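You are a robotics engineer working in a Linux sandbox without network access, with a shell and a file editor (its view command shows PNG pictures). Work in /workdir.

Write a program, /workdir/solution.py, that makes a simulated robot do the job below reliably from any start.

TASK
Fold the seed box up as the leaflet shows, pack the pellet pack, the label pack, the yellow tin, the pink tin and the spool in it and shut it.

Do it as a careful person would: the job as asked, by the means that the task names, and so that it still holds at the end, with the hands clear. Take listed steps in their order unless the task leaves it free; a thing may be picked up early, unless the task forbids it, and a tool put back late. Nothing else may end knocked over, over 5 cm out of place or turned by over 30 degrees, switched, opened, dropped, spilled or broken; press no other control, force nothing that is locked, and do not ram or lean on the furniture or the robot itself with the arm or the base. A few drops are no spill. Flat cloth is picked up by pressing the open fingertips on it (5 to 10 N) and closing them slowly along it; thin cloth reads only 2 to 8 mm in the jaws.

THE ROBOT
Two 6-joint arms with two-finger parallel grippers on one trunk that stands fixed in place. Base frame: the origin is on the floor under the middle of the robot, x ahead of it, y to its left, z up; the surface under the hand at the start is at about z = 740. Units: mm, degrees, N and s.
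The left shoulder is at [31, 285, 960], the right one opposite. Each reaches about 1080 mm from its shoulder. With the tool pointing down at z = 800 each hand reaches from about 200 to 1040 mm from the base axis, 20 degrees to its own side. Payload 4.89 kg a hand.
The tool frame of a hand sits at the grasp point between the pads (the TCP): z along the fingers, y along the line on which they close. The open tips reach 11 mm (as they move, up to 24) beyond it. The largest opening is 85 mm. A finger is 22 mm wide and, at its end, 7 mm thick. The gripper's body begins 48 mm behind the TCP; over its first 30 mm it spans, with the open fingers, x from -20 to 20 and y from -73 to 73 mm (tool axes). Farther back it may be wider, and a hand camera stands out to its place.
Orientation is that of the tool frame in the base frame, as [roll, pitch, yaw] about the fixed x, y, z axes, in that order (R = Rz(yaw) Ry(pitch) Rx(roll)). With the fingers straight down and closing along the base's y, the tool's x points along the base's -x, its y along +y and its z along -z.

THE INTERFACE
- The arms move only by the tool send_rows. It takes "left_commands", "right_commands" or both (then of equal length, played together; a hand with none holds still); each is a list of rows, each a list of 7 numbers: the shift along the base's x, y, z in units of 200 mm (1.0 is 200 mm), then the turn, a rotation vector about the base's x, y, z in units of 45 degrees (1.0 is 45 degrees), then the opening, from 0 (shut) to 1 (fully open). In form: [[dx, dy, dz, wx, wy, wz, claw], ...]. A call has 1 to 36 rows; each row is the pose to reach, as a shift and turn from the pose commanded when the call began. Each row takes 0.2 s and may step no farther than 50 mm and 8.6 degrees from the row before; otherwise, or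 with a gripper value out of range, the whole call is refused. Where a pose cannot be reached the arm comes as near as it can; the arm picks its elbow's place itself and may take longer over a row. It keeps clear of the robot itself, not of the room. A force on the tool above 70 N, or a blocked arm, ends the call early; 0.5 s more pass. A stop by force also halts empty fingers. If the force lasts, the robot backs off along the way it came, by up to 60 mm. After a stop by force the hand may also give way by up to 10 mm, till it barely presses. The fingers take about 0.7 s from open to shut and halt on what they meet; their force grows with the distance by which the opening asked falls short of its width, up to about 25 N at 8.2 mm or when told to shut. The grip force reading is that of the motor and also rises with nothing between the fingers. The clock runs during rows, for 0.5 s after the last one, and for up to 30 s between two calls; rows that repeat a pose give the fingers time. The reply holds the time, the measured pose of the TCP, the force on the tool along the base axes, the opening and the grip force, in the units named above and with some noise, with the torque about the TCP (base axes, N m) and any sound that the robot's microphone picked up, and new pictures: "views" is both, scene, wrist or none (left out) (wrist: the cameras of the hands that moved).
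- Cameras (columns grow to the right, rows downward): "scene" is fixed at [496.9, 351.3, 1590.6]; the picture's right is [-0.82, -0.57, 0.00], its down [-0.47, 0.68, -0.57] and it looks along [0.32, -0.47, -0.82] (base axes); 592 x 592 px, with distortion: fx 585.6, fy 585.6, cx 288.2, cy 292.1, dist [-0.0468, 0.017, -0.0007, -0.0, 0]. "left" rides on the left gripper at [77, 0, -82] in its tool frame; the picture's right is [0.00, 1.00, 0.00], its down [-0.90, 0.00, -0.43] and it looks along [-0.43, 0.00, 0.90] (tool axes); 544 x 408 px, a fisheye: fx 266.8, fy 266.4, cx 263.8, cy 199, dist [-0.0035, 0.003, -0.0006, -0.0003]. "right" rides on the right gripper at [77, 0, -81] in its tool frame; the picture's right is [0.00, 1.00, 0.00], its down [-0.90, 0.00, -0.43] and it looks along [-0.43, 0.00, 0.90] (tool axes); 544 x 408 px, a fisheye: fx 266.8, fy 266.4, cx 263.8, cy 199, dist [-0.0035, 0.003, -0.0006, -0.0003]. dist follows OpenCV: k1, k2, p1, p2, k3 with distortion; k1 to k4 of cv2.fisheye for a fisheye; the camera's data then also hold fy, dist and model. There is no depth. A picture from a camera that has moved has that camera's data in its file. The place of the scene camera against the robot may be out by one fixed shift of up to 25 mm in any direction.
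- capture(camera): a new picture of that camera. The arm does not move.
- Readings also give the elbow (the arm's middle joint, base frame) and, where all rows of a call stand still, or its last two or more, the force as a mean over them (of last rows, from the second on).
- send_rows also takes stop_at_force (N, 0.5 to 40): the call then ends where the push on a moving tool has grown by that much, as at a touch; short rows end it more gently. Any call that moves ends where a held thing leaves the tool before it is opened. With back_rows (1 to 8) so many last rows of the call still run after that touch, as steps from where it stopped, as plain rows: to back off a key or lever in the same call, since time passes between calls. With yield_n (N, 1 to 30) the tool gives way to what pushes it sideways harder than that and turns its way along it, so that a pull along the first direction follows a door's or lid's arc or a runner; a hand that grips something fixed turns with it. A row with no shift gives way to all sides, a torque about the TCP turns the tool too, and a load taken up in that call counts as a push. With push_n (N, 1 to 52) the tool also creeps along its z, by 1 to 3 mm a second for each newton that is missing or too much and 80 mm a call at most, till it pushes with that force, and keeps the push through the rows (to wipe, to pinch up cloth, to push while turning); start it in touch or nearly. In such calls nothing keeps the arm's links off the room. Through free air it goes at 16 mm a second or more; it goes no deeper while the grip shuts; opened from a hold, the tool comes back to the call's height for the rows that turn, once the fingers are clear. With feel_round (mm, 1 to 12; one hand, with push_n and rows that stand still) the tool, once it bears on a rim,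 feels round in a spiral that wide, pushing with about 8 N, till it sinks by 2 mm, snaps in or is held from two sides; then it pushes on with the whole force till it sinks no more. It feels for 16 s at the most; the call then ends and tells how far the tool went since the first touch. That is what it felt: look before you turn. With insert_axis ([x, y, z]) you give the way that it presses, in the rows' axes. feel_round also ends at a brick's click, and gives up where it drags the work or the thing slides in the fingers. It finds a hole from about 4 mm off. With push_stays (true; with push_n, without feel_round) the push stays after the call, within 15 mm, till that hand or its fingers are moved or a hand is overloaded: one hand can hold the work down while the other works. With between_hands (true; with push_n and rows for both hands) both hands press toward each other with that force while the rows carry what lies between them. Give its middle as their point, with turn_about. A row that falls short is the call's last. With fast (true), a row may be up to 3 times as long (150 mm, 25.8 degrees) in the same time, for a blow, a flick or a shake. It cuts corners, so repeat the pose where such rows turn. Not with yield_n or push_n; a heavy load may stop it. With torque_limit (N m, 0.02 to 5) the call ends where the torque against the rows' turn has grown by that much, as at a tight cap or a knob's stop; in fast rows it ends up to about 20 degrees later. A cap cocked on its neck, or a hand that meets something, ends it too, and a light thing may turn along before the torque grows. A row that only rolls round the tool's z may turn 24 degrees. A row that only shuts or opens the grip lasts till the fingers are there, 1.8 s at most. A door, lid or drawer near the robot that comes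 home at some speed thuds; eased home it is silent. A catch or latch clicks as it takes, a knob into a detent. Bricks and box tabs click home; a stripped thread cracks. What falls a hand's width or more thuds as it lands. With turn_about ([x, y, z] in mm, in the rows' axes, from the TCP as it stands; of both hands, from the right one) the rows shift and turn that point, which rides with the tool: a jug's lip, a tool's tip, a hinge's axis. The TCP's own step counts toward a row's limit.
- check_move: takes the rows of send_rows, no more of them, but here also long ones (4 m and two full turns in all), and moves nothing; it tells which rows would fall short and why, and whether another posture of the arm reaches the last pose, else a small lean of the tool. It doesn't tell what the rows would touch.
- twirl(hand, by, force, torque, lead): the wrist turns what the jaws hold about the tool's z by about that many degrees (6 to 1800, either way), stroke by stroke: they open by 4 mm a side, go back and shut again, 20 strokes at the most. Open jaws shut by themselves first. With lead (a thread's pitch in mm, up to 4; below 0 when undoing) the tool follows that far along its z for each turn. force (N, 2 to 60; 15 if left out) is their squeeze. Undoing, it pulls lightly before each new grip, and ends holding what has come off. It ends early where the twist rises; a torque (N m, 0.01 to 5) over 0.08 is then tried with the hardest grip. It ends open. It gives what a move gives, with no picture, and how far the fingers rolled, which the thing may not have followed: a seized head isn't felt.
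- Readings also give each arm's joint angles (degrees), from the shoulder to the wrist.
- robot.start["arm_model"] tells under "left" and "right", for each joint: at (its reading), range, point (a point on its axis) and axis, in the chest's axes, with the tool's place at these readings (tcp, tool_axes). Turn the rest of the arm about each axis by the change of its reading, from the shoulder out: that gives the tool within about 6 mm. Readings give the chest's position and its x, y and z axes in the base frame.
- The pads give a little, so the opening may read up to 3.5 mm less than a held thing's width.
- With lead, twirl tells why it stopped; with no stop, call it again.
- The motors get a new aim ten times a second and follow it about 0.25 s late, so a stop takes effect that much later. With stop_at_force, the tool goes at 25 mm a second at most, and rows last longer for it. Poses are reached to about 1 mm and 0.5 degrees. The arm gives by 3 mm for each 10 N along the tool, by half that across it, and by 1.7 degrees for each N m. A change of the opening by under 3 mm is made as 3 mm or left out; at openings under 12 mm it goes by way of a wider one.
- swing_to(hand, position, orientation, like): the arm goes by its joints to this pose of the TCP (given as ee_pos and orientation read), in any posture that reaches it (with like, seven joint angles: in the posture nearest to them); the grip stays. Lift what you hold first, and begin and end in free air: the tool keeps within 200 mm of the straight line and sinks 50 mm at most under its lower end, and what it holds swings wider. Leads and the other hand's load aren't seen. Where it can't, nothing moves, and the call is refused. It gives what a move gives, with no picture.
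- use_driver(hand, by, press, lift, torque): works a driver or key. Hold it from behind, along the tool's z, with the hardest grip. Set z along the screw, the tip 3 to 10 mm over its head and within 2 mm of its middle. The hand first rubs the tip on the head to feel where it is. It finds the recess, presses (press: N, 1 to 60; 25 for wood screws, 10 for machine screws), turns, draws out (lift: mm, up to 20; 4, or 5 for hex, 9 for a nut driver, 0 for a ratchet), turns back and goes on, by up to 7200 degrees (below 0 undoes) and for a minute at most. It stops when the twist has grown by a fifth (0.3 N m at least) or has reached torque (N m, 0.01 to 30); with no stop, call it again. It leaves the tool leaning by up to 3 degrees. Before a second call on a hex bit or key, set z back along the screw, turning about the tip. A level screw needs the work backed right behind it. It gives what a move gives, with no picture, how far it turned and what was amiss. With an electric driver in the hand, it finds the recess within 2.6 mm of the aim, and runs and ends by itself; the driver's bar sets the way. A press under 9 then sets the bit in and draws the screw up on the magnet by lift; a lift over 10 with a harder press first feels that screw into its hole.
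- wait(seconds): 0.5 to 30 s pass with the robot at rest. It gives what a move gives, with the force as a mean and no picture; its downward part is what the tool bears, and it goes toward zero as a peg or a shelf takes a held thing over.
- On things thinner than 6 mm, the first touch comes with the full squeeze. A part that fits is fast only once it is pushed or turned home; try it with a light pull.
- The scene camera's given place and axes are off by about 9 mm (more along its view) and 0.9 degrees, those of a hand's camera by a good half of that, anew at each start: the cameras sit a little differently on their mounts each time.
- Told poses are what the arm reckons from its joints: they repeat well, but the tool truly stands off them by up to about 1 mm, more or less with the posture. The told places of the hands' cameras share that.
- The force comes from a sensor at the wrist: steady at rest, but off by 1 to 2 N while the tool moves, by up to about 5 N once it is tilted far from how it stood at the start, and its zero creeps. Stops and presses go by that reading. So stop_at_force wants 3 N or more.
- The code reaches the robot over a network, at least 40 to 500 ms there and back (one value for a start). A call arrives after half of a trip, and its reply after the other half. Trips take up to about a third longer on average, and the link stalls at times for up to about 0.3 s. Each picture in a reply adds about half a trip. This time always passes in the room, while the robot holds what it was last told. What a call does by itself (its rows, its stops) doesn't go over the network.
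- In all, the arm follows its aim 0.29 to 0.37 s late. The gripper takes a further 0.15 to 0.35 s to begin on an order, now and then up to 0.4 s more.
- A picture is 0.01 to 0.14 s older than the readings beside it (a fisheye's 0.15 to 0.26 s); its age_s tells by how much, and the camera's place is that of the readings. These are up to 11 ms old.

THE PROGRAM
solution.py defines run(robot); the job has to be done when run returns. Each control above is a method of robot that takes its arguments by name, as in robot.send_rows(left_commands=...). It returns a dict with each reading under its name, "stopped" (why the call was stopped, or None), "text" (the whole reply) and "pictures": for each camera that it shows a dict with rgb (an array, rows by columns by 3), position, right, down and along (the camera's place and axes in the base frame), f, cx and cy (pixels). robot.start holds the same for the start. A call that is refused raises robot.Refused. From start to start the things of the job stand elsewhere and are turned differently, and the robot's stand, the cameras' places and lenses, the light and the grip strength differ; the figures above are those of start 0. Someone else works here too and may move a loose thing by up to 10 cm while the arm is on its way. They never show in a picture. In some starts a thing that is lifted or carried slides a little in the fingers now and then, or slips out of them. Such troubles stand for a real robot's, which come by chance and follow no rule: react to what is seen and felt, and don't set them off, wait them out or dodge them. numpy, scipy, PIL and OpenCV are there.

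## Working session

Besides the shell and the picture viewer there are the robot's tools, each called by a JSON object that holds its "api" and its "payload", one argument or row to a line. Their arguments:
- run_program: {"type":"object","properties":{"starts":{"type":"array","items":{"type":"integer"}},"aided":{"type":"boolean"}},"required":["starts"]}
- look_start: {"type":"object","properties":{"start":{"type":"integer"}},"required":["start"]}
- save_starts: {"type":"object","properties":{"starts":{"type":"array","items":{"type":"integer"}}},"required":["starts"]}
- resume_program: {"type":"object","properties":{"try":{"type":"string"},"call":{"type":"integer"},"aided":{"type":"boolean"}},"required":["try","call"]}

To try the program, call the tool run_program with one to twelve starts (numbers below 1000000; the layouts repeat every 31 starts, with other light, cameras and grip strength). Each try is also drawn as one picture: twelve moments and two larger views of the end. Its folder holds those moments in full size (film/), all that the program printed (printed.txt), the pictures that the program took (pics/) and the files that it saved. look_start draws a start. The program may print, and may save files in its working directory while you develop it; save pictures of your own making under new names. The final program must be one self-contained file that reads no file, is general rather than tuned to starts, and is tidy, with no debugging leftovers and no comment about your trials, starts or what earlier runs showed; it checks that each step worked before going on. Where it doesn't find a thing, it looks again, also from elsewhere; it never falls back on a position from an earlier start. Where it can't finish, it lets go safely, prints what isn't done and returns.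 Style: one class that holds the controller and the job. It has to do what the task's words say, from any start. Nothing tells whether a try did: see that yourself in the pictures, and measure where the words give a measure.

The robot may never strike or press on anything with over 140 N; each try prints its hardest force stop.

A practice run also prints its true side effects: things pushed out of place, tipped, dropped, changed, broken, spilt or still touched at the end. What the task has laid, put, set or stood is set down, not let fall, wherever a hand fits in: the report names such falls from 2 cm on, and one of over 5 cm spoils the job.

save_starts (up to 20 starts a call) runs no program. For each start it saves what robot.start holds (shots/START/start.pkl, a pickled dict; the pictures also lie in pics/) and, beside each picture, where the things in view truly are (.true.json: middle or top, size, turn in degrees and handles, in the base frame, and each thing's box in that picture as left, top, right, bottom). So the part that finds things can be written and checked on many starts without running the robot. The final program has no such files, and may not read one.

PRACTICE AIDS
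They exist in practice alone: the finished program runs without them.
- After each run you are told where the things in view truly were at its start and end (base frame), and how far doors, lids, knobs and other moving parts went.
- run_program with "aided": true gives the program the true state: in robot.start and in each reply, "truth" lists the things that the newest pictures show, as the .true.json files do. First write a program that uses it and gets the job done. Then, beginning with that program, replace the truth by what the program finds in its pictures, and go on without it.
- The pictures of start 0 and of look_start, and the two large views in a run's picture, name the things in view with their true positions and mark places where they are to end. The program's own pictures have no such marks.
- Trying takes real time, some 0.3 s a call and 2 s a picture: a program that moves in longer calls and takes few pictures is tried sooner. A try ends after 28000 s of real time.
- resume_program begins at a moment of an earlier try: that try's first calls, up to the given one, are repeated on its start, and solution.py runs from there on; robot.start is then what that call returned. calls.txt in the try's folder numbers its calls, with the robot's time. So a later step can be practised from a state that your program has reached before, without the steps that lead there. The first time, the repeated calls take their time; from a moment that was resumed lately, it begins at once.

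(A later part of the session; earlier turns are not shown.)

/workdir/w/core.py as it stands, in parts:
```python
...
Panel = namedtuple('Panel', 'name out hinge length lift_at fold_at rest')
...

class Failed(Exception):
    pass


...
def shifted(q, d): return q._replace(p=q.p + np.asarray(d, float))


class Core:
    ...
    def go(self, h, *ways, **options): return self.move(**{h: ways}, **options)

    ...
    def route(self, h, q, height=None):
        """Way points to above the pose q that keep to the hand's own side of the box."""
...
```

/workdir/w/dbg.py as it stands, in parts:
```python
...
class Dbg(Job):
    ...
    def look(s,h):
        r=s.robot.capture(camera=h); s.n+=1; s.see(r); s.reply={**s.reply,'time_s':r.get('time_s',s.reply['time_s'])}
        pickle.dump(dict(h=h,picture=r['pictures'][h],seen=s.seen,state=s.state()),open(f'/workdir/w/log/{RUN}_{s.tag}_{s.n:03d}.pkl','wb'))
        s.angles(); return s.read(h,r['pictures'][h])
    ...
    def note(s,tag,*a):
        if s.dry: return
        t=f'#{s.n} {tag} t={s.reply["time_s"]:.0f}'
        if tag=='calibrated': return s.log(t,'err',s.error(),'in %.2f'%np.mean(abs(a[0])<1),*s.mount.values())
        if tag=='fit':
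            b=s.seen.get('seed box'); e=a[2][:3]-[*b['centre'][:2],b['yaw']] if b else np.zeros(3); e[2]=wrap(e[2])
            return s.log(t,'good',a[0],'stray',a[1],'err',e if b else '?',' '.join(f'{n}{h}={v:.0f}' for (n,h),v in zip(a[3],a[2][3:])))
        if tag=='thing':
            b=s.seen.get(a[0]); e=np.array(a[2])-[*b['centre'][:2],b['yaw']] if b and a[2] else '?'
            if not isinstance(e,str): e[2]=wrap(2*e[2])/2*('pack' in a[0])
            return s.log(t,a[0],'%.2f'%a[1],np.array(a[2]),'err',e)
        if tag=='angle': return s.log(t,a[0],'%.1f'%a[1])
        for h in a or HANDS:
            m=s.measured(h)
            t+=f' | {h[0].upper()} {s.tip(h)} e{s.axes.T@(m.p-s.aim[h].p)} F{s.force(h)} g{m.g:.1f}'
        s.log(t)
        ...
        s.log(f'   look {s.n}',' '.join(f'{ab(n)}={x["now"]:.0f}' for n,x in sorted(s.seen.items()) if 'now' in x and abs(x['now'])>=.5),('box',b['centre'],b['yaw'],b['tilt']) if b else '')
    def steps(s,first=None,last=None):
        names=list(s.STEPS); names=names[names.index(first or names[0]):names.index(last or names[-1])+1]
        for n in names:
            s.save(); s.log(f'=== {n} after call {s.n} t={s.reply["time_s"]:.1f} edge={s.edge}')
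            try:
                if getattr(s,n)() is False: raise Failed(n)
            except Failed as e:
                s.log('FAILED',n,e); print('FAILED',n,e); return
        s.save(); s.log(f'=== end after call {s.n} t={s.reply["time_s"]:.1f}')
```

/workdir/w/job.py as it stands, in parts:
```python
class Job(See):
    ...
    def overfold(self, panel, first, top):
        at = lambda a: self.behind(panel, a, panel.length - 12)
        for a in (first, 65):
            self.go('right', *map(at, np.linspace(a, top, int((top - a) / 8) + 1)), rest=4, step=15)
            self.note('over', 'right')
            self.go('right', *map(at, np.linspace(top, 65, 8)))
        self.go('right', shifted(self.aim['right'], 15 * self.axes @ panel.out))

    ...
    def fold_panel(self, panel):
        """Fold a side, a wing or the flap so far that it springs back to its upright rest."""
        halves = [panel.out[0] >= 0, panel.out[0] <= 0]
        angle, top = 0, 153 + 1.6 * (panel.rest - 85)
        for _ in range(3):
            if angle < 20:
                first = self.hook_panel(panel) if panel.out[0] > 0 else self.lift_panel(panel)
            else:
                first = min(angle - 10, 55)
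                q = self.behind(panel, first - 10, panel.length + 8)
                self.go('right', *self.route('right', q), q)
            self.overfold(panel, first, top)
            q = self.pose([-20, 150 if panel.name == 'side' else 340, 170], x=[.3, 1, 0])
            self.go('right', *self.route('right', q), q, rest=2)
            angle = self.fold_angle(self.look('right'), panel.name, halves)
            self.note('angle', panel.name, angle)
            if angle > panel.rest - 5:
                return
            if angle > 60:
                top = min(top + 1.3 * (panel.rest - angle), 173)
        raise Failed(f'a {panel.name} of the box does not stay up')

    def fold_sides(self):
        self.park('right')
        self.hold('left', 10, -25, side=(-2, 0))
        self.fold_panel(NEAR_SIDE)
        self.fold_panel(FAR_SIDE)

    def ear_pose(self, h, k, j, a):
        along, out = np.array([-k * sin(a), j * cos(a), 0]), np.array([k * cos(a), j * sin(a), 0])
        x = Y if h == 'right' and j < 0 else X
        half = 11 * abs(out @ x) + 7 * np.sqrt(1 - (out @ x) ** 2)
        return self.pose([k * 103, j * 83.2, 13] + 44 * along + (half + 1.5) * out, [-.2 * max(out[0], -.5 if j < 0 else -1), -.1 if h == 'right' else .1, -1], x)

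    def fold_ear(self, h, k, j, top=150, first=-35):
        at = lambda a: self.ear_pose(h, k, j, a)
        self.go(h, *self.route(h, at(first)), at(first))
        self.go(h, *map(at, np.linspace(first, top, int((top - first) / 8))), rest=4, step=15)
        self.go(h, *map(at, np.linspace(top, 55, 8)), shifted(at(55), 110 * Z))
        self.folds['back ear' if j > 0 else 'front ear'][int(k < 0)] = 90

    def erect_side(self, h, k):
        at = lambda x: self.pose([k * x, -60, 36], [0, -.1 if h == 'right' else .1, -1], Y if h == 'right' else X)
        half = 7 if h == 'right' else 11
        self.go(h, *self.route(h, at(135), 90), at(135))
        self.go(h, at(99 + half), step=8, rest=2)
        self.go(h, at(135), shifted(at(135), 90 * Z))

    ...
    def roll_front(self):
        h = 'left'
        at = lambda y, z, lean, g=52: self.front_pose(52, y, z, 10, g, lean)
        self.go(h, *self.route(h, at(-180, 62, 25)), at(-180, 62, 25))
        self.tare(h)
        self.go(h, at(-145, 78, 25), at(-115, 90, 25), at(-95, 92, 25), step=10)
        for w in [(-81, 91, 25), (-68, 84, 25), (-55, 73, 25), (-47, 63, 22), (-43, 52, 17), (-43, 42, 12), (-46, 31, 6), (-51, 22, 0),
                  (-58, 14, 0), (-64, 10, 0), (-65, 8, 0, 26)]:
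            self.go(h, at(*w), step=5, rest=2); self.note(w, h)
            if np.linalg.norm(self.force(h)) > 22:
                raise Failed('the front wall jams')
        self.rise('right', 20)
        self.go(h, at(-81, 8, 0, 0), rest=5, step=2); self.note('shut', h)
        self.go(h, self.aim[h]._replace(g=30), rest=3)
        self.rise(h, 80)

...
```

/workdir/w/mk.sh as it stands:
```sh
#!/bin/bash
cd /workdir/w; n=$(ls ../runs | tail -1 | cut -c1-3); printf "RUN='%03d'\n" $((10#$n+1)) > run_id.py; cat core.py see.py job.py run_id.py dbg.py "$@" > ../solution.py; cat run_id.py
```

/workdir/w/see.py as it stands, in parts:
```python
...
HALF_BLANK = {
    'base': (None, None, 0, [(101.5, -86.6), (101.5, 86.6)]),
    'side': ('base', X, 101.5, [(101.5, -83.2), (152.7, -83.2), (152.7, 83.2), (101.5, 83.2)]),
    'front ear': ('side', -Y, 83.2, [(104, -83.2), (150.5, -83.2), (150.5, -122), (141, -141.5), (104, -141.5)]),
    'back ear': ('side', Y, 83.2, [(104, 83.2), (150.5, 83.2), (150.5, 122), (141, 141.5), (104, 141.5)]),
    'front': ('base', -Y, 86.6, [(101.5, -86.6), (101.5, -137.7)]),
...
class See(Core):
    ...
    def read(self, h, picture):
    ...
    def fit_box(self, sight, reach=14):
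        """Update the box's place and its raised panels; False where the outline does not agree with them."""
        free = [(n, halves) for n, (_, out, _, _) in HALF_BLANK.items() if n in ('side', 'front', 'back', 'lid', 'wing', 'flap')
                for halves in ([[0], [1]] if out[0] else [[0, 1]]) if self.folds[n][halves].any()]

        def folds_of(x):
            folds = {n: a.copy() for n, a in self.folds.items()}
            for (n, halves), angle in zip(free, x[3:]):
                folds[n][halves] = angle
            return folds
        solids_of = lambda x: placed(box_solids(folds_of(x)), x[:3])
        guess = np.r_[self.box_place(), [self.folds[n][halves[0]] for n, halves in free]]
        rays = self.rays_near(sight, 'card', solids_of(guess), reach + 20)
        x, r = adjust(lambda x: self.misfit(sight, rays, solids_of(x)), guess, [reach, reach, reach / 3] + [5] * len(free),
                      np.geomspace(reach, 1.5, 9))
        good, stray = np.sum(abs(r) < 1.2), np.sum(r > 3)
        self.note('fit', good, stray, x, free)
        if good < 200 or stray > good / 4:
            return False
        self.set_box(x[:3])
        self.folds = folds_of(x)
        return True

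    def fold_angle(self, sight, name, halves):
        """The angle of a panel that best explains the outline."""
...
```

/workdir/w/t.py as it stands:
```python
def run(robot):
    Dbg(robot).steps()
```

View /workdir/v.png

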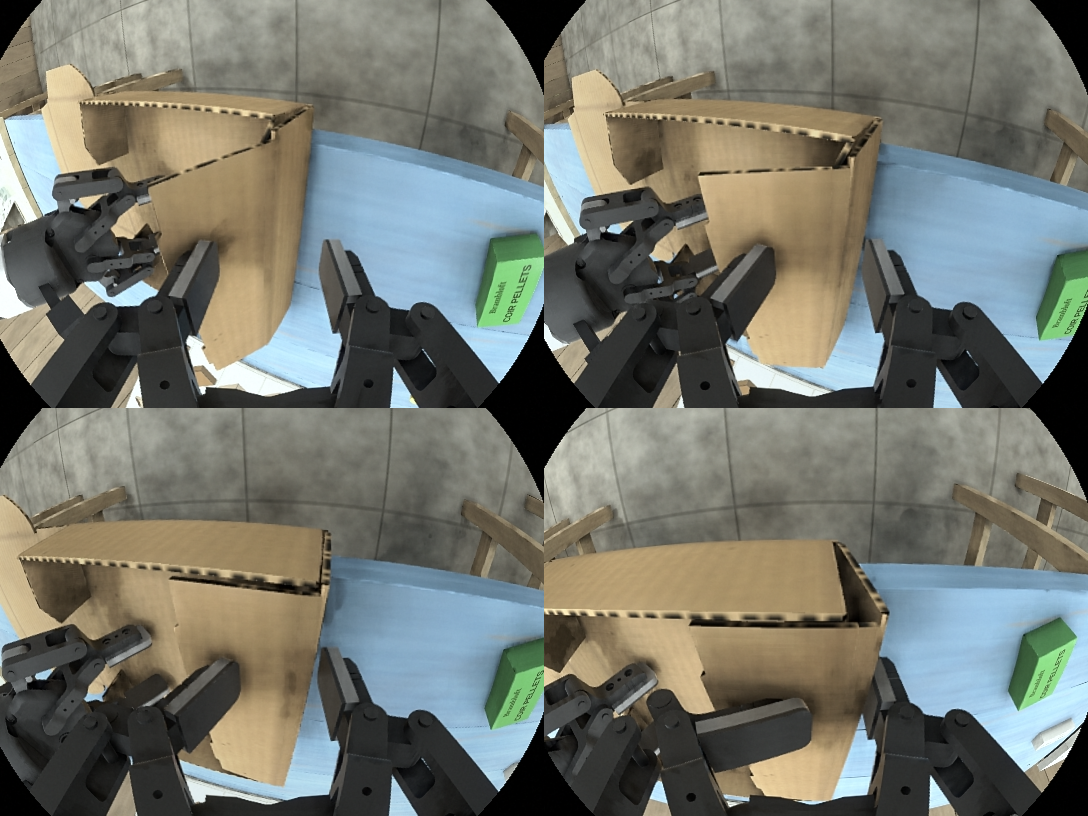

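```bash
cd /workdir/w && python - <<'E'
c=open('core.py').read()
a=c.index("Panel = "); b=c.index("class Failed")
c=c[:a]+'''Panel = namedtuple('Panel', 'name out hinge length lift_at fold_at overfold least')
NEAR_SIDE = Panel('side', X, 101.5, 51.2, 45, 45, 164, 86.5)
FAR_SIDE = Panel('side', -X, 101.5, 51.2, -25, 25, 165, 86.5)
NEAR_WING = Panel('wing', X, 97, 43, 275, 275, 170, 90)
FAR_WING = Panel('wing', -X, 97, 43, 202, 275, 170, 90)
FLAP = Panel('flap', Y, 301, 42, -10, -10, 155, 80)


'''+c[b:]
open('core.py','w').write(c)
j=open('job.py').read()
j=j.replace("angle, top = 0, 153 + 1.6 * (panel.rest - 85)","angle, top = 0, panel.overfold")
j=j.replace("if angle > panel.rest - 5:","if angle > panel.least:").replace("top = min(top + 1.3 * (panel.rest - angle), 173)","top = min(top + 1.3 * (panel.least + 2 - angle), 178)")
j=j.replace("""(-43, 42, 12), (-46, 31, 6), (-51, 22, 0),
                  (-58, 14, 0), (-64, 10, 0), (-65, 8, 0, 26)]:""","""(-43, 42, 12), (-45, 31, 6, 46),
                  (-49, 22, 0, 42), (-55, 13, 0, 36), (-61, 8, 0, 30), (-65, 8, 0, 26)]:""")
open('job.py','w').write(j)
d=open('dbg.py').read()
d=d.replace("    def steps(s","""    def roll_front(s):
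        s.peek='wrist'
        try: return super().roll_front()
        finally: s.peek=None
    def steps(s""")
open('dbg.py','w').write(d)
E
./mk.sh t.py;  OMP_NUM_THREADS=1 python dry.py L 24 | cut -c1-200
```

```text
RUN='040'
24: 237 calls 731s [-121  -32   -4] r15 draw pel 31 r15 pel r15 lab r15 draw yel 80 r15 yel r15 pin r15 spo
```

{"api": "run_program", "payload": {
  "starts": [9,24],
  "aided": true
}}

```text
start 9: the program ran to its end; ended at 399 s after 161 calls; force stops 0; side effects: none; picture: runs/040_start9/film.png
truly, at the start (base frame, mm): seed box middle [752.0, -245.0, 741.0], turned 173.0 degrees; pellet pack middle [655.0, 28.0, 752.0], turned -159.0 degrees; seed box inside top [752.0, -247.0, 743.0], turned 173.0 degrees; label pack middle [860.0, 242.0, 750.0], turned 96.0 degrees; yellow tin middle [898.0, 75.0, 751.0], turned -42.0 degrees; pink tin middle [952.0, -24.0, 751.0], turned 1.0 degrees; spool middle [638.0, 169.0, 753.0], turned 156.0 degrees; seed box right back ear middle [612.0, -340.0, 741.0], turned to 0.0 degrees (shut 90.0, open 0.0); seed box right side middle [626.0, -229.0, 741.0], turned to 0.0 degrees (shut 90.0, open 0.0); seed box right lid wing middle [608.0, -451.0, 741.0], turned to 0.0 degrees (shut 90.0, open 0.0); seed box back wall middle [738.0, -356.0, 741.0], turned to -0.0 degrees (shut 90.0, open 0.0); seed box right front ear middle [640.0, -117.0, 741.0], turned to -0.0 degrees (shut 90.0, open 0.0); seed box lid middle [724.0, -462.0, 741.0], turned to 0.0 degrees (shut 90.0, open 0.0); seed box front wall middle [766.0, -134.0, 741.0], turned to -0.0 degrees (shut 90.0, open 0.0); seed box lid flap middle [712.0, -564.0, 741.0], turned to 0.0 degrees (shut 90.0,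 open 0.0); seed box wall top middle [770.0, -105.0, 741.0], turned to -0.0 degrees (shut 90.0, open 0.0)
truly, at the end (base frame, mm): seed box middle [684.0, -241.0, 742.0], turned 171.0 degrees; pellet pack middle [655.0, 28.0, 752.0], turned -159.0 degrees; seed box inside top [683.0, -242.0, 743.0], turned 171.0 degrees; label pack middle [860.0, 242.0, 750.0], turned 96.0 degrees; yellow tin middle [898.0, 75.0, 751.0], turned -42.0 degrees; pink tin middle [952.0, -24.0, 751.0], turned 1.0 degrees; spool middle [638.0, 169.0, 753.0], turned 156.0 degrees; seed box inner wall middle [709.0, -73.0, 742.0], turned to 0.0 degrees (shut 90.0, open 0.0); seed box right front ear middle [571.0, -115.0, 754.0], turned to -35.1 degrees (shut 90.0, open 0.0); seed box wall top middle [704.0, -101.0, 742.0], turned to -0.1 degrees (shut 90.0, open 0.0); seed box front wall middle [700.0, -129.0, 742.0], turned to 0.2 degrees (shut 90.0, open 0.0); seed box left front ear middle [767.0, -168.0, 766.0], turned to 88.1 degrees (shut 90.0, open 0.0); seed box left side middle [783.0, -255.0, 767.0], turned to 91.9 degrees (shut 90.0, open 0.0); seed box left back ear middle [742.0, -334.0, 766.0], turned to 89.9 degrees (shut 90.0, open 0.0); seed box right side middle [569.0, -223.0, 763.0], turned to 56.6 degrees (shut 90.0, open 0.0); seed box right back ear middle [581.0, -309.0, 779.0], turned to 90.8 degrees (shut 90.0, open 0.0)
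truly, parts that move: seed box right back ear turns from 90 (shut) to 0 (open) degrees: 0 at the start, -69.1 to 169.2 on the way, 90.8 at the end; seed box right side turns from 90 (shut) to 0 (open) degrees: 0 at the start, 0 to 158.2 on the way, 56.6 at the end; seed box right lid wing turns from 90 (shut) to 0 (open) degrees: 0 at the start, 0 to 0 on the way, 0 at the end; seed box back wall turns from 90 (shut) to 0 (open) degrees: -0 at the start, -0 to 0.2 on the way, 0 at the end; seed box right front ear turns from 90 (shut) to 0 (open) degrees: -0 at the start, -69.3 to -0 on the way, -35.1 at the end; seed box lid turns from 90 (shut) to 0 (open) degrees: 0 at the start, -0.1 to 0 on the way, -0 at the end; seed box front wall turns from 90 (shut) to 0 (open) degrees: -0 at the start, -0 to 0.2 on the way, 0.2 at the end; seed box lid flap turns from 90 (shut) to 0 (open) degrees: 0 at the start, 0 to 0 on the way, 0 at the end
FAILED fold_front the box is not as it should be

start 24: the program ran to its end; ended at 259 s after 96 calls; force stops 1, the hardest at 70 N; side effects: seed box is still touched; picture: runs/040_start24/film.png
truly, at the start (base frame, mm): seed box middle [820.0, -201.0, 741.0], turned -176.0 degrees; pellet pack middle [906.0, 216.0, 752.0], turned -98.0 degrees; seed box inside top [820.0, -203.0, 743.0], turned -176.0 degrees; label pack middle [752.0, 227.0, 750.0], turned -116.0 degrees; yellow tin middle [984.0, 22.0, 751.0], turned 83.0 degrees; pink tin middle [796.0, 83.0, 751.0], turned -75.0 degrees; spool middle [918.0, 95.0, 753.0], turned -26.0 degrees; seed box right side middle [693.0, -210.0, 741.0], turned to 0.0 degrees (shut 90.0, open 0.0); seed box right back ear middle [701.0, -321.0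, 741.0], turned to 0.0 degrees (shut 90.0, open 0.0); seed box right front ear middle [685.0, -98.0, 741.0], turned to -0.0 degrees (shut 90.0, open 0.0); seed box back wall middle [828.0, -313.0, 741.0], turned to -0.0 degrees (shut 90.0, open 0.0); seed box front wall middle [812.0, -89.0, 741.0], turned to -0.0 degrees (shut 90.0, open 0.0); seed box wall top middle [810.0, -60.0, 741.0], turned to -0.0 degrees (shut 90.0, open 0.0); seed box inner wall middle [808.0, -32.0, 741.0], turned to -0.0 degrees (shut 90.0, open 0.0); seed box right lid wing middle [719.0, -431.0, 741.0], turned to 0.0 degrees (shut 90.0, open 0.0); seed box lid middle [836.0, -420.0, 741.0], turned to 0.0 degrees (shut 90.0, open 0.0)
truly, at the end (base frame, mm): seed box middle [713.0, -232.0, 741.0], turned -180.0 degrees; pellet pack middle [906.0, 216.0, 752.0], turned -98.0 degrees; seed box inside top [713.0, -234.0, 743.0], turned -180.0 degrees; label pack middle [752.0, 227.0, 750.0], turned -116.0 degrees; yellow tin middle [984.0, 22.0, 751.0], turned 83.0 degrees; pink tin middle [796.0, 83.0, 751.0], turned -75.0 degrees; spool middle [918.0, 95.0, 753.0], turned -26.0 degrees; seed box right front ear middle [590.0, -125.0, 762.0], turned to -30.2 degrees (shut 90.0, open 0.0); seed box left back ear middle [786.0, -315.0, 766.0], turned to 90.6 degrees (shut 90.0, open 0.0); seed box back wall middle [714.0, -345.0, 742.0], turned to 0.0 degrees (shut 90.0, open 0.0); seed box left side middle [814.0, -232.0, 767.0], turned to 91.9 degrees (shut 90.0, open 0.0); seed box right back ear middle [633.0, -316.0, 774.0], turned to 90.8 degrees (shut 90.0, open 0.0); seed box right side middle [605.0, -233.0, 766.0], turned to 74.7 degrees (shut 90.0, open 0.0); seed box left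 front ear middle [784.0, -148.0, 766.0], turned to 87.8 degrees (shut 90.0, open 0.0); seed box front wall middle [712.0, -120.0, 742.0], turned to 0.0 degrees (shut 90.0, open 0.0); seed box wall top middle [712.0, -91.0, 742.0], turned to -0.0 degrees (shut 90.0, open 0.0)
truly, parts that move: seed box right side turns from 90 (shut) to 0 (open) degrees: 0 at the start, 0 to 159 on the way, 74.7 at the end; seed box right back ear turns from 90 (shut) to 0 (open) degrees: 0 at the start, -69.1 to 169.5 on the way, 90.8 at the end; seed box right front ear turns from 90 (shut) to 0 (open) degrees: -0 at the start, -72.2 to -0 on the way, -30.2 at the end; seed box back wall turns from 90 (shut) to 0 (open) degrees: -0 at the start, -0 to 0.1 on the way, 0 at the end; seed box front wall turns from 90 (shut) to 0 (open) degrees: -0 at the start, -0 to -0 on the way, 0 at the end; seed box wall top turns from 90 (shut) to 0 (open) degrees: -0 at the start, -0 to -0 on the way, -0 at the end; seed box inner wall turns from 90 (shut) to 0 (open) degrees: -0 at the start, -0 to -0 on the way, 0 at the end; seed box right lid wing turns from 90 (shut) to 0 (open) degrees: 0 at the start, 0 to 0.1 on the way, 0 at the end
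FAILED fold_ears the arm was stopped: stopped in row 21 (left hand): the force on the tool passed its limit at 70 N (the readings are from after the stop); the commanded pose is now the measured one
```

```bash
cd /workdir/w/log; for k in 9 24; do sed -n '/fold_sides/,/fold_front/p' 040_$k.txt | cut -c1-150; done
```

```text
=== fold_sides after call 31 t=60.1 edge=589.6181006740079
#37 hold t=75 | L [ 10.1 -25.4   7.4] e[-2.6  1.  14.2] F[-0.3  0.2 24.1] g0.0
#39 over t=86 | R [76.7 45.5 19.1] e[1.5 0.4 5.4] F[13.2  2.2 19.6] g0.0
#41 over t=93 | R [76.1 45.2 17.2] e[0.9 0.1 3.5] F[ 6.3  1.7 11.6] g0.0
   look 45 RBE=-34 RFE=-34 RS=88 ('box', [663.0, -228.0, 741.0], 180.0, 0)
#45 fit t=102 good 649 stray 70 err [-0.9 -1.   0.1] side[0]=87
#45 angle t=102 side 87.4
#50 edge t=116 | R [-164.6  -24.3    0.4] e[-4.6  0.7  1.9] F[-12.7   1.2  -0.1] g0.0
#53 arc t=122 | L [  9.4 -25.1   7.4] e[-0.   2.3 18.5] F[ 6.2  1.  33.6] g0.0 | R [-136.8  -24.3   46.5] e[-3.1  0.7  5.1] F[-8.9  0.8  7. ] g0.0
#55 over t=130 | R [-79.2  25.3  21.7] e[-3.9  0.5  8.6] F[-10.6  -1.1  17.5] g0.0
#57 over t=137 | R [-77.   25.7  17.6] e[-1.9  0.7  4.5] F[-7.1 -0.6 10.8] g0.0
   look 61 LFE=-33 LS=87 RBE=-33 RFE=-34 RS=88 ('box', [663.0, -228.0, 741.0], 180.0, 0)
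#61 fit t=145 good 601 stray 128 err [-0.9 -0.9  0.1] side[0]=88 side[1]=86
#61 angle t=145 side 86.4
#63 over t=155 | R [-77.   25.7  17.2] e[-2.3  0.7  6. ] F[-6.1 -0.9 11. ] g0.0
#65 over t=162 | R [-76.7  25.5  17. ] e[-2.1  0.5  5.8] F[-4.8 -0.1 10.5] g0.0
   look 69 LFE=-39 LS=93 RBE=-33 RFE=-34 RS=87 ('box', [663.0, -228.0, 741.0], 180.0, 0)
#69 fit t=170 good 572 stray 146 err [-0.6 -0.8  0. ] side[0]=87 side[1]=92
#69 angle t=170 side 92.0
=== fold_ears after call 69 t=170.3 edge=589.6181006740079
#74 hold t=180 | L [ 40.  -61.9   7.6] e[-1.9  0.5 13.3] F[-0.3  0.7 23.6] g0.0
   look 92 LBE=90 LFE=88 LS=92 RBE=91 RFE=-34 ('box', [661.0, -228.0, 742.0], 179.0, 0)
#92 fit t=240 good 890 stray 38 err [-0.3 -0.7  0.4] side[0]=81 side[1]=92
#95 hold t=250 | R [-10.8  30.3   8.2] e[-1.3  1.  10.7] F[ 1.6 -1.5 25.7] g50.9
=== fold_front after call 101 t=271.4 edge=589.6181006740079
=== fold_sides after call 22 t=42.5 edge=641.0893371099365
#28 hold t=57 | L [ 10.  -25.    7.5] e[-2.2  0.3 14.9] F[-1.5 -0.2 23.9] g0.0
#30 over t=68 | R [77.  45.5 19.5] e[1.8 0.4 5.8] F[13.9  0.8 17.4] g0.0
#32 over t=75 | R [76.5 44.8 17. ] e[ 1.3 -0.1  3.3] F[ 7.9  0.7 10.7] g0.0
   look 36 RBE=-33 RFE=-33 RS=87 ('box', [715.0, -233.0, 741.0], -179.0, 0)
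#36 fit t=84 good 664 stray 84 err [ 0.9 -0.3  0.1] side[0]=86
#36 angle t=84 side 86.5
#38 over t=94 | R [76.5 45.  16.6] e[1.8 0.1 4.6] F[ 7.9  1.4 12.4] g0.0
#40 over t=101 | R [76.4 44.9 16.8] e[ 1.8 -0.   4.8] F[ 7.3  0.3 11.9] g0.0
   look 44 RBE=-37 RFE=-38 RS=93 ('box', [715.0, -233.0, 741.0], -179.0, 0)
#44 fit t=110 good 654 stray 96 err [ 0.6 -0.5  0.2] side[0]=92
#44 angle t=110 side 92.2
#48 edge t=122 | R [-163.   -24.7   -0.4] e[-3.1  0.3  1.1] F[-9.7 -0.4  0.9] g0.0
#52 arc t=129 | L [  9.2 -25.    7.3] e[ 0.4  1.7 19.6] F[ 6.9  1.2 33.2] g0.0 | R [-135.1  -24.8   46.1] e[-2.7  0.2  5. ] F[-8.4 -0.6  7.9] g0.0
#54 over t=137 | R [-78.7  24.9  22.2] e[-3.4 -0.1  9.1] F[-8.9 -0.7 17.9] g0.0
#56 over t=144 | R [-76.7  24.8  18.1] e[-1.6 -0.2  5. ] F[-5.5 -1.3 14. ] g0.0
   look 60 LFE=-30 LS=86 RBE=-37 RFE=-38 RS=93 ('box', [715.0, -233.0, 741.0], -179.0, 0)
#60 fit t=152 good 609 stray 160 err [ 1.3 -0.4  0.1] side[0]=92 side[1]=86
#60 angle t=152 side 84.0
#62 over t=162 | R [-76.1  25.2  15.9] e[-2.   0.2  6.7] F[-3.6 -0.4 14.2] g0.0
#64 over t=168 | R [-76.   25.2  15.9] e[-1.8  0.2  6.7] F[-4.4 -0.9 13.2] g0.0
   look 68 LFE=-39 LS=93 RBE=-37 RFE=-38 RS=93 ('box', [716.0, -233.0, 741.0], -179.0, 0)
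#68 fit t=176 good 585 stray 168 err [ 0.5 -0.3  0.1] side[0]=92 side[1]=92
#68 angle t=176 side 92.0
=== fold_ears after call 68 t=176.3 edge=641.0893371099365
#73 hold t=186 | L [ 40.2 -62.2   7.2] e[-1.5  0.7 13.5] F[ 0.3  1.3 24. ] g0.0
   look 91 LBE=91 LFE=88 LS=92 RBE=91 RFE=-38 ('box', [713.0, -232.0, 742.0], -180.0, 0)
#91 fit t=244 good 926 stray 50 err [ 0.9 -1.4  0.5] side[0]=85 side[1]=92
#95 hold t=254 | R [-9.7 30.4  7.9] e[-1.9  1.5 11.1] F[ 0.1 -0.7 25.1] g51.4
#96 >> stops so far: 1, the hardest at 70 N stopped in row 21 (left hand): the force on the tool passed its limit 
FAILED fold_ears the arm was stopped: stopped in row 21 (left hand): the force on the tool passed its limit at 70 N (the readings are from after the s
```

```bash
cd /workdir/w && python - <<'E'
c=open('core.py').read()
c=c.replace("45, 45, 164, 86.5)","45, 45, 158, 85)").replace("-25, 25, 165, 86.5)","-25, 25, 160, 85)").replace("170, 90)","168, 90)").replace("155, 80)","153, 80)")
open('core.py','w').write(c)
s=open('see.py').read()
a=s.index("        free = [(n, halves)"); b=s.index("        def folds_of")
s=s[:a]+'''        free = [(n, halves) for n, (*_, corners) in HALF_BLANK.items()
                for halves in ([[0], [1]] if len(corners) > 2 else [[0, 1]]) if self.folds[n][halves].any()]

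'''+s[b:]
open('see.py','w').write(s)
j=open('job.py').read()
j=j.replace("for a in (first, 65):","for a in (first, 65, 65):")
j=j.replace("""            angle = self.fold_angle(self.look('right'), panel.name, halves)
""","""            angle = self.fold_angle(self.look('right'), panel.name, halves)
""")
j=j.replace("top = min(top + 1.3 * (panel.least + 2 - angle), 178)","top = min(top + 1.3 * (panel.least - 3 - angle), 178)")
j=j.replace("""        self.fold_panel(NEAR_SIDE)
        self.fold_panel(FAR_SIDE)
""","""        for half, panel in enumerate((NEAR_SIDE, FAR_SIDE)):
            self.folds['front ear'][half] = self.folds['back ear'][half] = -18
            self.fold_panel(panel)
""")
a=j.index("    def fold_ear(self"); b=j.index("    def erect_side")
j=j[:a]+'''    def fold_ear(self, h, k, j, top):
        at = lambda a: self.ear_pose(h, k, j, a)
        angles = self.folds['back ear' if j > 0 else 'front ear']
        first = min(angles[int(k < 0)] - 22, -35)
        self.go(h, *self.route(h, at(first)), shifted(at(first), 60 * Z))
        self.go(h, *map(at, np.linspace(first, top, int((top - first) / 8))), rest=4, step=15)
        self.go(h, *map(at, np.linspace(top, 55, 8)), shifted(at(55), 110 * Z))
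        angles[int(k < 0)] = 90

'''+j[b:]
open('job.py','w').write(j)
d=open('dbg.py').read()
d=d.replace("""' '.join(f'{n}{h}={v:.0f}' for (n,h),v in zip(a[3],a[2][3:]))""","""' '.join(f'{n[:2]}{n[-2:] if " " in n else ""}{h if len(h)<2 else ""}={v:.0f}' for (n,h),v in zip(a[3],a[2][3:]))""")
open('dbg.py','w').write(d)
d=open('dry.py').read()
open('dry.py','w').write(d)
E
./mk.sh t.py;  OMP_NUM_THREADS=1 python dry.py L 24 9 | cut -c1-200
```

```text
RUN='041'
24: 247 calls 765s [-121  -32   -4] r15 draw pel 31 r15 pel r15 lab r15 draw yel 80 r15 yel r15 pin r15 spo
9: 242 calls 750s [-101   17    8] r15 pel r15 lab r15 yel r15 draw pin 70 r15 pin r15 spo
```

{"api": "run_program", "payload": {
  "starts": [9,24],
  "aided": true
}}

```text
start 9: the program ran to its end; ended at 388 s after 152 calls; force stops 0; side effects: none; picture: runs/041_start9/film.png
truly, at the start (base frame, mm): seed box middle [752.0, -245.0, 741.0], turned 173.0 degrees; pellet pack middle [655.0, 28.0, 752.0], turned -159.0 degrees; seed box inside top [752.0, -247.0, 743.0], turned 173.0 degrees; label pack middle [860.0, 242.0, 750.0], turned 96.0 degrees; yellow tin middle [898.0, 75.0, 751.0], turned -42.0 degrees; pink tin middle [952.0, -24.0, 751.0], turned 1.0 degrees; spool middle [638.0, 169.0, 753.0], turned 156.0 degrees; seed box right back ear middle [612.0, -340.0, 741.0], turned to 0.0 degrees (shut 90.0, open 0.0); seed box right side middle [626.0, -229.0, 741.0], turned to 0.0 degrees (shut 90.0, open 0.0); seed box right lid wing middle [608.0, -451.0, 741.0], turned to 0.0 degrees (shut 90.0, open 0.0); seed box back wall middle [738.0, -356.0, 741.0], turned to -0.0 degrees (shut 90.0, open 0.0); seed box right front ear middle [640.0, -117.0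, 741.0], turned to -0.0 degrees (shut 90.0, open 0.0); seed box lid middle [724.0, -462.0, 741.0], turned to 0.0 degrees (shut 90.0, open 0.0); seed box front wall middle [766.0, -134.0, 741.0], turned to -0.0 degrees (shut 90.0, open 0.0); seed box lid flap middle [712.0, -564.0, 741.0], turned to 0.0 degrees (shut 90.0, open 0.0); seed box wall top middle [770.0, -105.0, 741.0], turned to -0.0 degrees (shut 90.0, open 0.0)
truly, at the end (base frame, mm): seed box middle [666.0, -251.0, 742.0], turned 180.0 degrees; pellet pack middle [655.0, 28.0, 752.0], turned -159.0 degrees; seed box inside top [666.0, -253.0, 743.0], turned 180.0 degrees; label pack middle [860.0, 242.0, 750.0], turned 96.0 degrees; yellow tin middle [898.0, 75.0, 751.0], turned -42.0 degrees; pink tin middle [952.0, -24.0, 751.0], turned 1.0 degrees; spool middle [638.0, 169.0, 753.0], turned 156.0 degrees; seed box inner wall middle [667.0, -147.0, 810.0], turned to 1.5 degrees (shut 90.0, open 0.0); seed box wall top middle [667.0, -135.0, 785.0], turned to 62.8 degrees (shut 90.0, open 0.0); seed box left back ear middle [740.0, -335.0, 768.0], turned to 89.5 degrees (shut 90.0, open 0.0); seed box left side middle [769.0, -252.0, 767.0], turned to 87.8 degrees (shut 90.0, open 0.0); seed box right back ear middle [592.0, -334.0, 768.0], turned to 90.5 degrees (shut 90.0, open 0.0); seed box front wall middle [667.0, -149.0, 762.0], turned to 52.0 degrees (shut 90.0, open 0.0); seed box right front ear middle [593.0, -167.0, 768.0], turned to 89.5 degrees (shut 90.0, open 0.0); seed box right side middle [564.0, -251.0, 767.0], turned to 87.7 degrees (shut 90.0, open 0.0); seed box back wall middle [666.0, -364.0, 742.0], turned to -0.0 degrees (shut 90.0, open 0.0)
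truly, parts that move: seed box right back ear turns from 90 (shut) to 0 (open) degrees: 0 at the start, -48.3 to 168.8 on the way, 90.5 at the end; seed box right side turns from 90 (shut) to 0 (open) degrees: 0 at the start, 0 to 152 on the way, 87.7 at the end; seed box right lid wing turns from 90 (shut) to 0 (open) degrees: 0 at the start, 0 to 0 on the way, 0 at the end; seed box back wall turns from 90 (shut) to 0 (open) degrees: -0 at the start, -0.1 to 0.2 on the way, -0 at the end; seed box right front ear turns from 90 (shut) to 0 (open) degrees: -0 at the start, -48.3 to 164.8 on the way, 89.5 at the end; seed box lid turns from 90 (shut) to 0 (open) degrees: 0 at the start, -0.3 to 0 on the way, -0.3 at the end; seed box front wall turns from 90 (shut) to 0 (open) degrees: -0 at the start, -0 to 90.5 on the way, 52 at the end; seed box lid flap turns from 90 (shut) to 0 (open) degrees: 0 at the start, 0 to 0 on the way, 0 at the end
FAILED fold_front the tabs of the front wall have not clicked home

start 24: the program ran to its end; ended at 367 s after 149 calls; force stops 0; side effects: none; picture: runs/041_start24/film.png
truly, at the start (base frame, mm): seed box middle [820.0, -201.0, 741.0], turned -176.0 degrees; pellet pack middle [906.0, 216.0, 752.0], turned -98.0 degrees; seed box inside top [820.0, -203.0, 743.0], turned -176.0 degrees; label pack middle [752.0, 227.0, 750.0], turned -116.0 degrees; yellow tin middle [984.0, 22.0, 751.0], turned 83.0 degrees; pink tin middle [796.0, 83.0, 751.0], turned -75.0 degrees; spool middle [918.0, 95.0, 753.0], turned -26.0 degrees; seed box right side middle [693.0, -210.0, 741.0], turned to 0.0 degrees (shut 90.0, open 0.0); seed box right back ear middle [701.0, -321.0, 741.0], turned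 to 0.0 degrees (shut 90.0, open 0.0); seed box right front ear middle [685.0, -98.0, 741.0], turned to -0.0 degrees (shut 90.0, open 0.0); seed box back wall middle [828.0, -313.0, 741.0], turned to -0.0 degrees (shut 90.0, open 0.0); seed box front wall middle [812.0, -89.0, 741.0], turned to -0.0 degrees (shut 90.0, open 0.0); seed box wall top middle [810.0, -60.0, 741.0], turned to -0.0 degrees (shut 90.0, open 0.0); seed box inner wall middle [808.0, -32.0, 741.0], turned to -0.0 degrees (shut 90.0, open 0.0); seed box right lid wing middle [719.0, -431.0, 741.0], turned to 0.0 degrees (shut 90.0, open 0.0); seed box lid middle [836.0, -420.0, 741.0], turned to 0.0 degrees (shut 90.0, open 0.0)
truly, at the end (base frame, mm): seed box middle [721.0, -295.0, 742.0], turned -179.0 degrees; pellet pack middle [906.0, 216.0, 752.0], turned -98.0 degrees; seed box inside top [721.0, -297.0, 743.0], turned -179.0 degrees; label pack middle [752.0, 227.0, 750.0], turned -116.0 degrees; yellow tin middle [984.0, 22.0, 751.0], turned 83.0 degrees; pink tin middle [796.0, 83.0, 751.0], turned -75.0 degrees; spool middle [918.0, 95.0, 753.0], turned -26.0 degrees; seed box inner wall middle [719.0, -187.0, 811.0], turned to 1.5 degrees (shut 90.0, open 0.0); seed box wall top middle [719.0, -177.0, 784.0], turned to 58.6 degrees (shut 90.0, open 0.0); seed box left side middle [824.0, -294.0, 767.0], turned to 86.1 degrees (shut 90.0, open 0.0); seed box left back ear middle [796.0, -377.0, 769.0], turned to 90.9 degrees (shut 90.0, open 0.0); seed box left front ear middle [794.0, -210.0, 769.0], turned to 87.3 degrees (shut 90.0, open 0.0); seed box front wall middle [719.0, -192.0, 761.0], turned to 50.9 degrees (shut 90.0, open 0.0); seed box right side middle [618.0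, -296.0, 767.0], turned to 87.4 degrees (shut 90.0, open 0.0); seed box right back ear middle [647.0, -380.0, 768.0], turned to 88.6 degrees (shut 90.0, open 0.0); seed box right front ear middle [646.0, -211.0, 768.0], turned to 87.6 degrees (shut 90.0, open 0.0)
truly, parts that move: seed box right side turns from 90 (shut) to 0 (open) degrees: 0 at the start, 0 to 152.2 on the way, 87.4 at the end; seed box right back ear turns from 90 (shut) to 0 (open) degrees: 0 at the start, -48.9 to 166.1 on the way, 88.6 at the end; seed box right front ear turns from 90 (shut) to 0 (open) degrees: -0 at the start, -48.9 to 163.7 on the way, 87.6 at the end; seed box back wall turns from 90 (shut) to 0 (open) degrees: -0 at the start, -0 to 0.1 on the way, -0 at the end; seed box front wall turns from 90 (shut) to 0 (open) degrees: -0 at the start, -0 to 90.7 on the way, 50.9 at the end; seed box wall top turns from 90 (shut) to 0 (open) degrees: -0 at the start, -0 to 102.7 on the way, 58.6 at the end; seed box inner wall turns from 90 (shut) to 0 (open) degrees: -0 at the start, -0 to 12.8 on the way, 1.5 at the end; seed box right lid wing turns from 90 (shut) to 0 (open) degrees: 0 at the start, 0 to 0 on the way, 0 at the end
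FAILED fold_front the tabs of the front wall have not clicked home
```

```bash
cd /workdir/w/log; sed -n '/fold_front/,$p' 041_9.txt | cut -c1-130;  sed -n '/fold_front/,$p' 041_24.txt | grep -A1 "(-4\|(-5\|(-6" | cut -c1-130; cd ../../runs/041_start9/pics; python - <<'E'
import cv2,glob,numpy as np
fs=sorted(glob.glob('*left.png')); print(fs[-16:])
im=[cv2.imread(f) for f in fs[-12:-6]]
cv2.imwrite('/workdir/v.png',np.vstack([np.hstack(im[:3]),np.hstack(im[3:6])]))
E
```

```text
=== fold_front after call 96 t=263.9 edge=589.5624478753966
#97 >>  stopped in row 4 (right hand): the held thing left the tool; the comma
#97 stop t=265 | L [134.7 -59.8 125.8] e[0. 0. 0.] F[ 1.  -0.1  0.4] g0.0 | R [-10.   30.1  89.9] e[0. 0. 0.] F[-0.  -0.3 -0.5] g4
   look 104 LBE=90 LFE=87 LS=88 RBE=91 RFE=91 ('box', [662.0, -229.0, 742.0], 179.0, 0)
#104 fit t=277 good 899 stray 34 err [-0.3 -1.4  0.5] si[0]=87 si[1]=88 frar[0]=90 frar[1]=89 baar[0]=89 baar[1]=89
#107 hold t=288 | R [-10.4  29.9   7.7] e[-1.5  0.4  9.6] F[ 0.8 -0.9 23.5] g50.9
#112 >>  stopped in row 4 (right hand): the held thing left the tool; the comma
#112 stop t=305 | L [ 117.3 -124.9  115.3] e[0. 0. 0.] F[-1.1  0.7 -0.4] g0.0 | R [-11.4  32.7  92.1] e[0. 0. 0.] F[ 0.6 -0.4 -0.9
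   look 119 FW=48 IW=1 LBE=90 LS=88 RBE=91 RFE=91 RS=88 WT=1 ('box', [665.0, -231.0, 741.0], 179.0, 0)
#119 fit t=317 good 919 stray 62 err [-0.2 -1.2 -0.3] si[0]=87 si[1]=88 frar[0]=89 frar[1]=90 baar[0]=90 baar[1]=89 fr=47
#122 hold t=326 | R [-10.3  30.3   8.1] e[-1.1  1.  10.8] F[ 1.8  0.3 24.9] g50.9
   look 123 FW=47 IW=1 LBE=90 LFE=87 LS=88 RBE=91 RS=88 WT=1 ('box', [666.0, -231.0, 741.0], 179.0, 0)
#123 >>  stopped in row 6 (right hand): the held thing left the tool; the comma
#123 stop t=329 | L [  52.3 -204.3  120.7] e[0. 0. 0.] F[ 0.3 -0.5 -0.3] g52.1 | R [-10.3  30.    8.9] e[0. 0. 0.] F[ 1.3 -0.3  1.
   look 124 FW=47 IW=1 LBE=90 LS=87 RBE=91 RFE=91 RS=88 WT=1 ('box', [665.0, -231.0, 741.0], 179.0, 0)
   look 125 FW=89 IW=3 LBE=90 LS=87 RBE=91 RFE=91 RS=88 WT=4 ('box', [665.0, -231.0, 741.0], 179.0, 0)
   look 126 FW=90 IW=8 LBE=90 LS=87 RBE=91 RFE=91 RS=88 WT=10 ('box', [665.0, -231.0, 741.0], 179.0, 0)
#126 (-81, 91, 25) t=337 | L [  52.6 -105.2   80.2] e[ 0.7 -0.7  0.2] F[-0.6 -2.4 -0.4] g52.1
   look 127 FW=90 IW=13 LBE=90 LS=87 RBE=91 RFE=91 RS=88 WT=18 ('box', [665.0, -231.0, 741.0], 179.0, 0)
#127 (-68, 84, 25) t=338 | L [ 52.1 -91.8  75.8] e[ 0.1 -0.3  2.5] F[ 0.1 -2.1  4.6] g53.3
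   look 128 FW=90 IW=13 LBE=90 LS=87 RBE=91 RFE=91 RS=88 WT=31 ('box', [665.0, -231.0, 741.0], 179.0, 0)
#128 (-55, 73, 25) t=340 | L [ 52.5 -78.4  65.7] e[0.4 0.3 3.1] F[-1.8 -1.8  5.1] g54.7
   look 129 FW=90 IW=13 LBE=90 LS=87 RBE=91 RFE=91 RS=88 WT=43 ('box', [665.0, -231.0, 741.0], 179.0, 0)
#129 (-47, 63, 22) t=342 | L [ 52.2 -71.   57.2] e[0.2 0.2 3.2] F[-0.9 -0.4  6.1] g55.7
   look 130 FW=90 IW=12 LBE=90 LS=88 RBE=91 RFE=91 RS=88 WT=55 ('box', [665.0, -231.0, 741.0], 179.0, 0)
#130 (-43, 52, 17) t=344 | L [ 52.2 -67.6  49. ] e[0.  0.4 3.7] F[-1.   0.9  6.2] g56.4
   look 131 FW=90 IW=12 LBE=90 LS=88 RBE=91 RFE=90 RS=88 WT=66 ('box', [665.0, -231.0, 741.0], 179.0, 0)
#131 (-43, 42, 12) t=346 | L [ 52.3 -67.5  41.4] e[0.2 1.1 3.9] F[-0.5  2.2  6.1] g56.9
   look 132 FW=90 IW=9 LBE=90 LS=89 RBE=91 RFE=91 RS=89 WT=79 ('box', [665.0, -231.0, 741.0], 179.0, 0)
#132 (-45, 31, 6, 46) t=348 | L [ 51.9 -69.6  33.9] e[-0.2 -1.5  4.7] F[ 0.5 -4.1  8.8] g50.4
   look 133 FW=90 IW=8 LBE=90 LS=89 RBE=91 RFE=91 RS=89 WT=80 ('box', [665.0, -231.0, 741.0], 179.0, 0)
#133 (-49, 22, 0, 42) t=350 | L [ 51.7 -72.1  29.8] e[-0.5 -1.9  7.1] F[-1.1 -6.7 12.7] g46.8
   look 134 FW=90 IW=8 LBE=90 LS=89 RBE=91 RFE=90 RS=89 WT=90 ('box', [665.0, -231.0, 741.0], 179.0, 0)
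#134 (-55, 13, 0, 36) t=352 | L [ 51.5 -73.2  20.2] e[-0.8 -0.1  5.8] F[-2.4 -3.4 11.1] g47.3
   look 135 FW=89 IW=8 LBE=90 LS=90 RBE=91 RFE=90 RS=90 WT=96 ('box', [665.0, -231.0, 741.0], 179.0, 0)
#135 (-61, 8, 0, 30) t=353 | L [ 51.7 -74.2  14.9] e[-0.7  1.7  5. ] F[-1.7  2.4  8.9] g47.3
   look 136 FW=87 IW=9 LBE=90 LS=90 RBE=91 RFE=90 RS=90 WT=97 ('box', [665.0, -231.0, 741.0], 179.0, 0)
#136 (-65, 8, 0, 26) t=355 | L [ 51.6 -75.3  14.9] e[-0.8  2.6  4.7] F[-1.8  3.4  7.9] g47.3
   look 137 FW=87 IW=9 LBE=90 LS=90 RBE=91 RFE=90 RS=90 WT=97 ('box', [665.0, -231.0, 741.0], 179.0, 0)
#137 >>  stopped in row 2 (right hand): the held thing left the tool; the comma
#137 stop t=356 | L [ 51.9 -75.   14.8] e[0. 0. 0.] F[0.5 0.1 1.6] g47.3 | R [-11.6  29.3  16.7] e[0. 0. 0.] F[ 0.2  0.2 -0.8] g50
   look 138 FW=87 IW=10 LBE=90 LS=90 RBE=91 RFE=90 RS=90 WT=97 ('box', [665.0, -230.0, 742.0], 179.0, 0)
   look 139 FW=87 IW=10 LBE=90 LS=90 RBE=91 RFE=90 RS=90 WT=97 ('box', [665.0, -226.0, 742.0], 179.0, 0)
#139 shut t=360 | L [ 51.7 -80.3  13.6] e[-0.6  0.7  2.9] F[-0.5  3.3  6.5] g47.3
   look 140 FW=87 IW=10 LBE=90 LS=90 RBE=91 RFE=90 RS=90 WT=97 ('box', [665.0, -226.0, 741.0], 179.0, 0)
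   look 141 FW=62 IW=2 LBE=90 LS=88 RBE=90 RFE=89 RS=88 WT=67 ('box', [664.0, -242.0, 742.0], 180.0, 0)
#141 >>  stopped in row 3 (left hand): the held thing left the tool; the comman
#141 stop t=368 | L [ 51.7 -81.8  78.4] e[0. 0. 0.] F[0.9 0.  0.3] g32.4 | R [-11.4  30.   20.2] e[0. 0. 0.] F[ 0.1  0.2 -1. ] g50
   look 142 FW=67 IW=3 LBE=90 LS=88 RBE=90 RFE=89 RS=88 WT=71 ('box', [664.0, -246.0, 742.0], 180.0, 0)
#146 rim t=377 | L [ 29.2 -83.1  50.2] e[-0.7 -0.6 14.9] F[ 6.  -7.3 26.1] g0.0
   look 152 FW=52 IW=2 LBE=90 LS=88 RBE=90 RFE=90 RS=88 WT=63 ('box', [666.0, -251.0, 742.0], 180.0, 0)
#152 fit t=387 good 891 stray 0 err [ 0.1 -1.1 -0. ] si[0]=88 si[1]=87 frar[0]=89 frar[1]=90 baar[0]=91 baar[1]=89 fr=48 ri=85 li=
FAILED fold_front the tabs of the front wall have not clicked home
#121 (-68, 84, 25) t=313 | L [ 51.9 -92.5  77. ] e[-0.1 -0.9  3.7] F[-0.4 -3.1  3.5] g53.2
   look 122 FW=90 IW=12 LBE=91 LS=86 RBE=89 RFE=90 RS=87 WT=31 ('box', [717.0, -235.0, 741.0], 179.0, 0)
#122 (-55, 73, 25) t=315 | L [ 51.8 -78.8  67.2] e[-0.2 -0.1  4.6] F[-1.4 -1.8  5. ] g54.9
   look 123 FW=90 IW=12 LBE=91 LS=86 RBE=89 RFE=90 RS=87 WT=43 ('box', [717.0, -235.0, 741.0], 179.0, 0)
#123 (-47, 63, 22) t=316 | L [ 51.7 -70.9  58.8] e[-0.3  0.3  4.8] F[-1.8 -1.1  5.4] g55.6
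   look 124 FW=90 IW=12 LBE=91 LS=86 RBE=89 RFE=90 RS=88 WT=54 ('box', [717.0, -235.0, 741.0], 179.0, 0)
#124 (-43, 52, 17) t=318 | L [ 52.3 -67.7  49.9] e[0.2 0.3 4.6] F[-1.5  0.2  5.9] g56.3
   look 125 FW=89 IW=12 LBE=91 LS=86 RBE=89 RFE=90 RS=88 WT=66 ('box', [717.0, -235.0, 741.0], 179.0, 0)
#125 (-43, 42, 12) t=320 | L [ 52.3 -67.4  42. ] e[0.2 1.  4.5] F[-2.   1.3  6.3] g56.7
   look 126 FW=91 IW=9 LBE=91 LS=87 RBE=89 RFE=92 RS=88 WT=73 ('box', [717.0, -235.0, 741.0], 179.0, 0)
#126 (-45, 31, 6, 46) t=321 | L [ 51.9 -69.9  35.9] e[-0.1 -1.8  6.8] F[-1.6 -5.3 11.5] g50.0
   look 127 FW=91 IW=9 LBE=91 LS=88 RBE=89 RFE=95 RS=88 WT=76 ('box', [717.0, -236.0, 741.0], 179.0, 0)
#127 (-49, 22, 0, 42) t=323 | L [ 51.3 -72.2  29.5] e[-0.8 -2.   6.8] F[-1.  -9.  14.3] g46.9
   look 128 FW=90 IW=9 LBE=91 LS=89 RBE=89 RFE=94 RS=89 WT=86 ('box', [717.0, -236.0, 741.0], 179.0, 0)
#128 (-55, 13, 0, 36) t=325 | L [ 50.8 -73.9  23.7] e[-1.3 -0.9  9.5] F[-3.1 -4.5 15.5] g45.5
   look 129 FW=89 IW=9 LBE=91 LS=90 RBE=89 RFE=92 RS=90 WT=95 ('box', [717.0, -236.0, 741.0], 179.0, 0)
#129 (-61, 8, 0, 30) t=326 | L [ 51.  -75.1  17.2] e[-1.2  0.8  7.5] F[-3.6 -0.4 11.6] g45.1
   look 130 FW=87 IW=9 LBE=91 LS=90 RBE=89 RFE=90 RS=90 WT=97 ('box', [717.0, -236.0, 741.0], 179.0, 0)
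#130 (-65, 8, 0, 26) t=328 | L [ 51.3 -76.2  16.2] e[-1.   1.6  6.3] F[-5.   2.6  9.5] g44.8
   look 131 FW=87 IW=8 LBE=91 LS=90 RBE=89 RFE=90 RS=90 WT=97 ('box', [717.0, -236.0, 741.0], 179.0, 0)
['160_left.png', '161_left.png', '162_left.png', '163_left.png', '164_left.png', '165_left.png', '166_left.png', '167_left.png', '168_left.png', '169_left.png', '171_left.png', '173_left.png', '174_left.png', '175_left.png', '176_left.png', '177_left.png']
```

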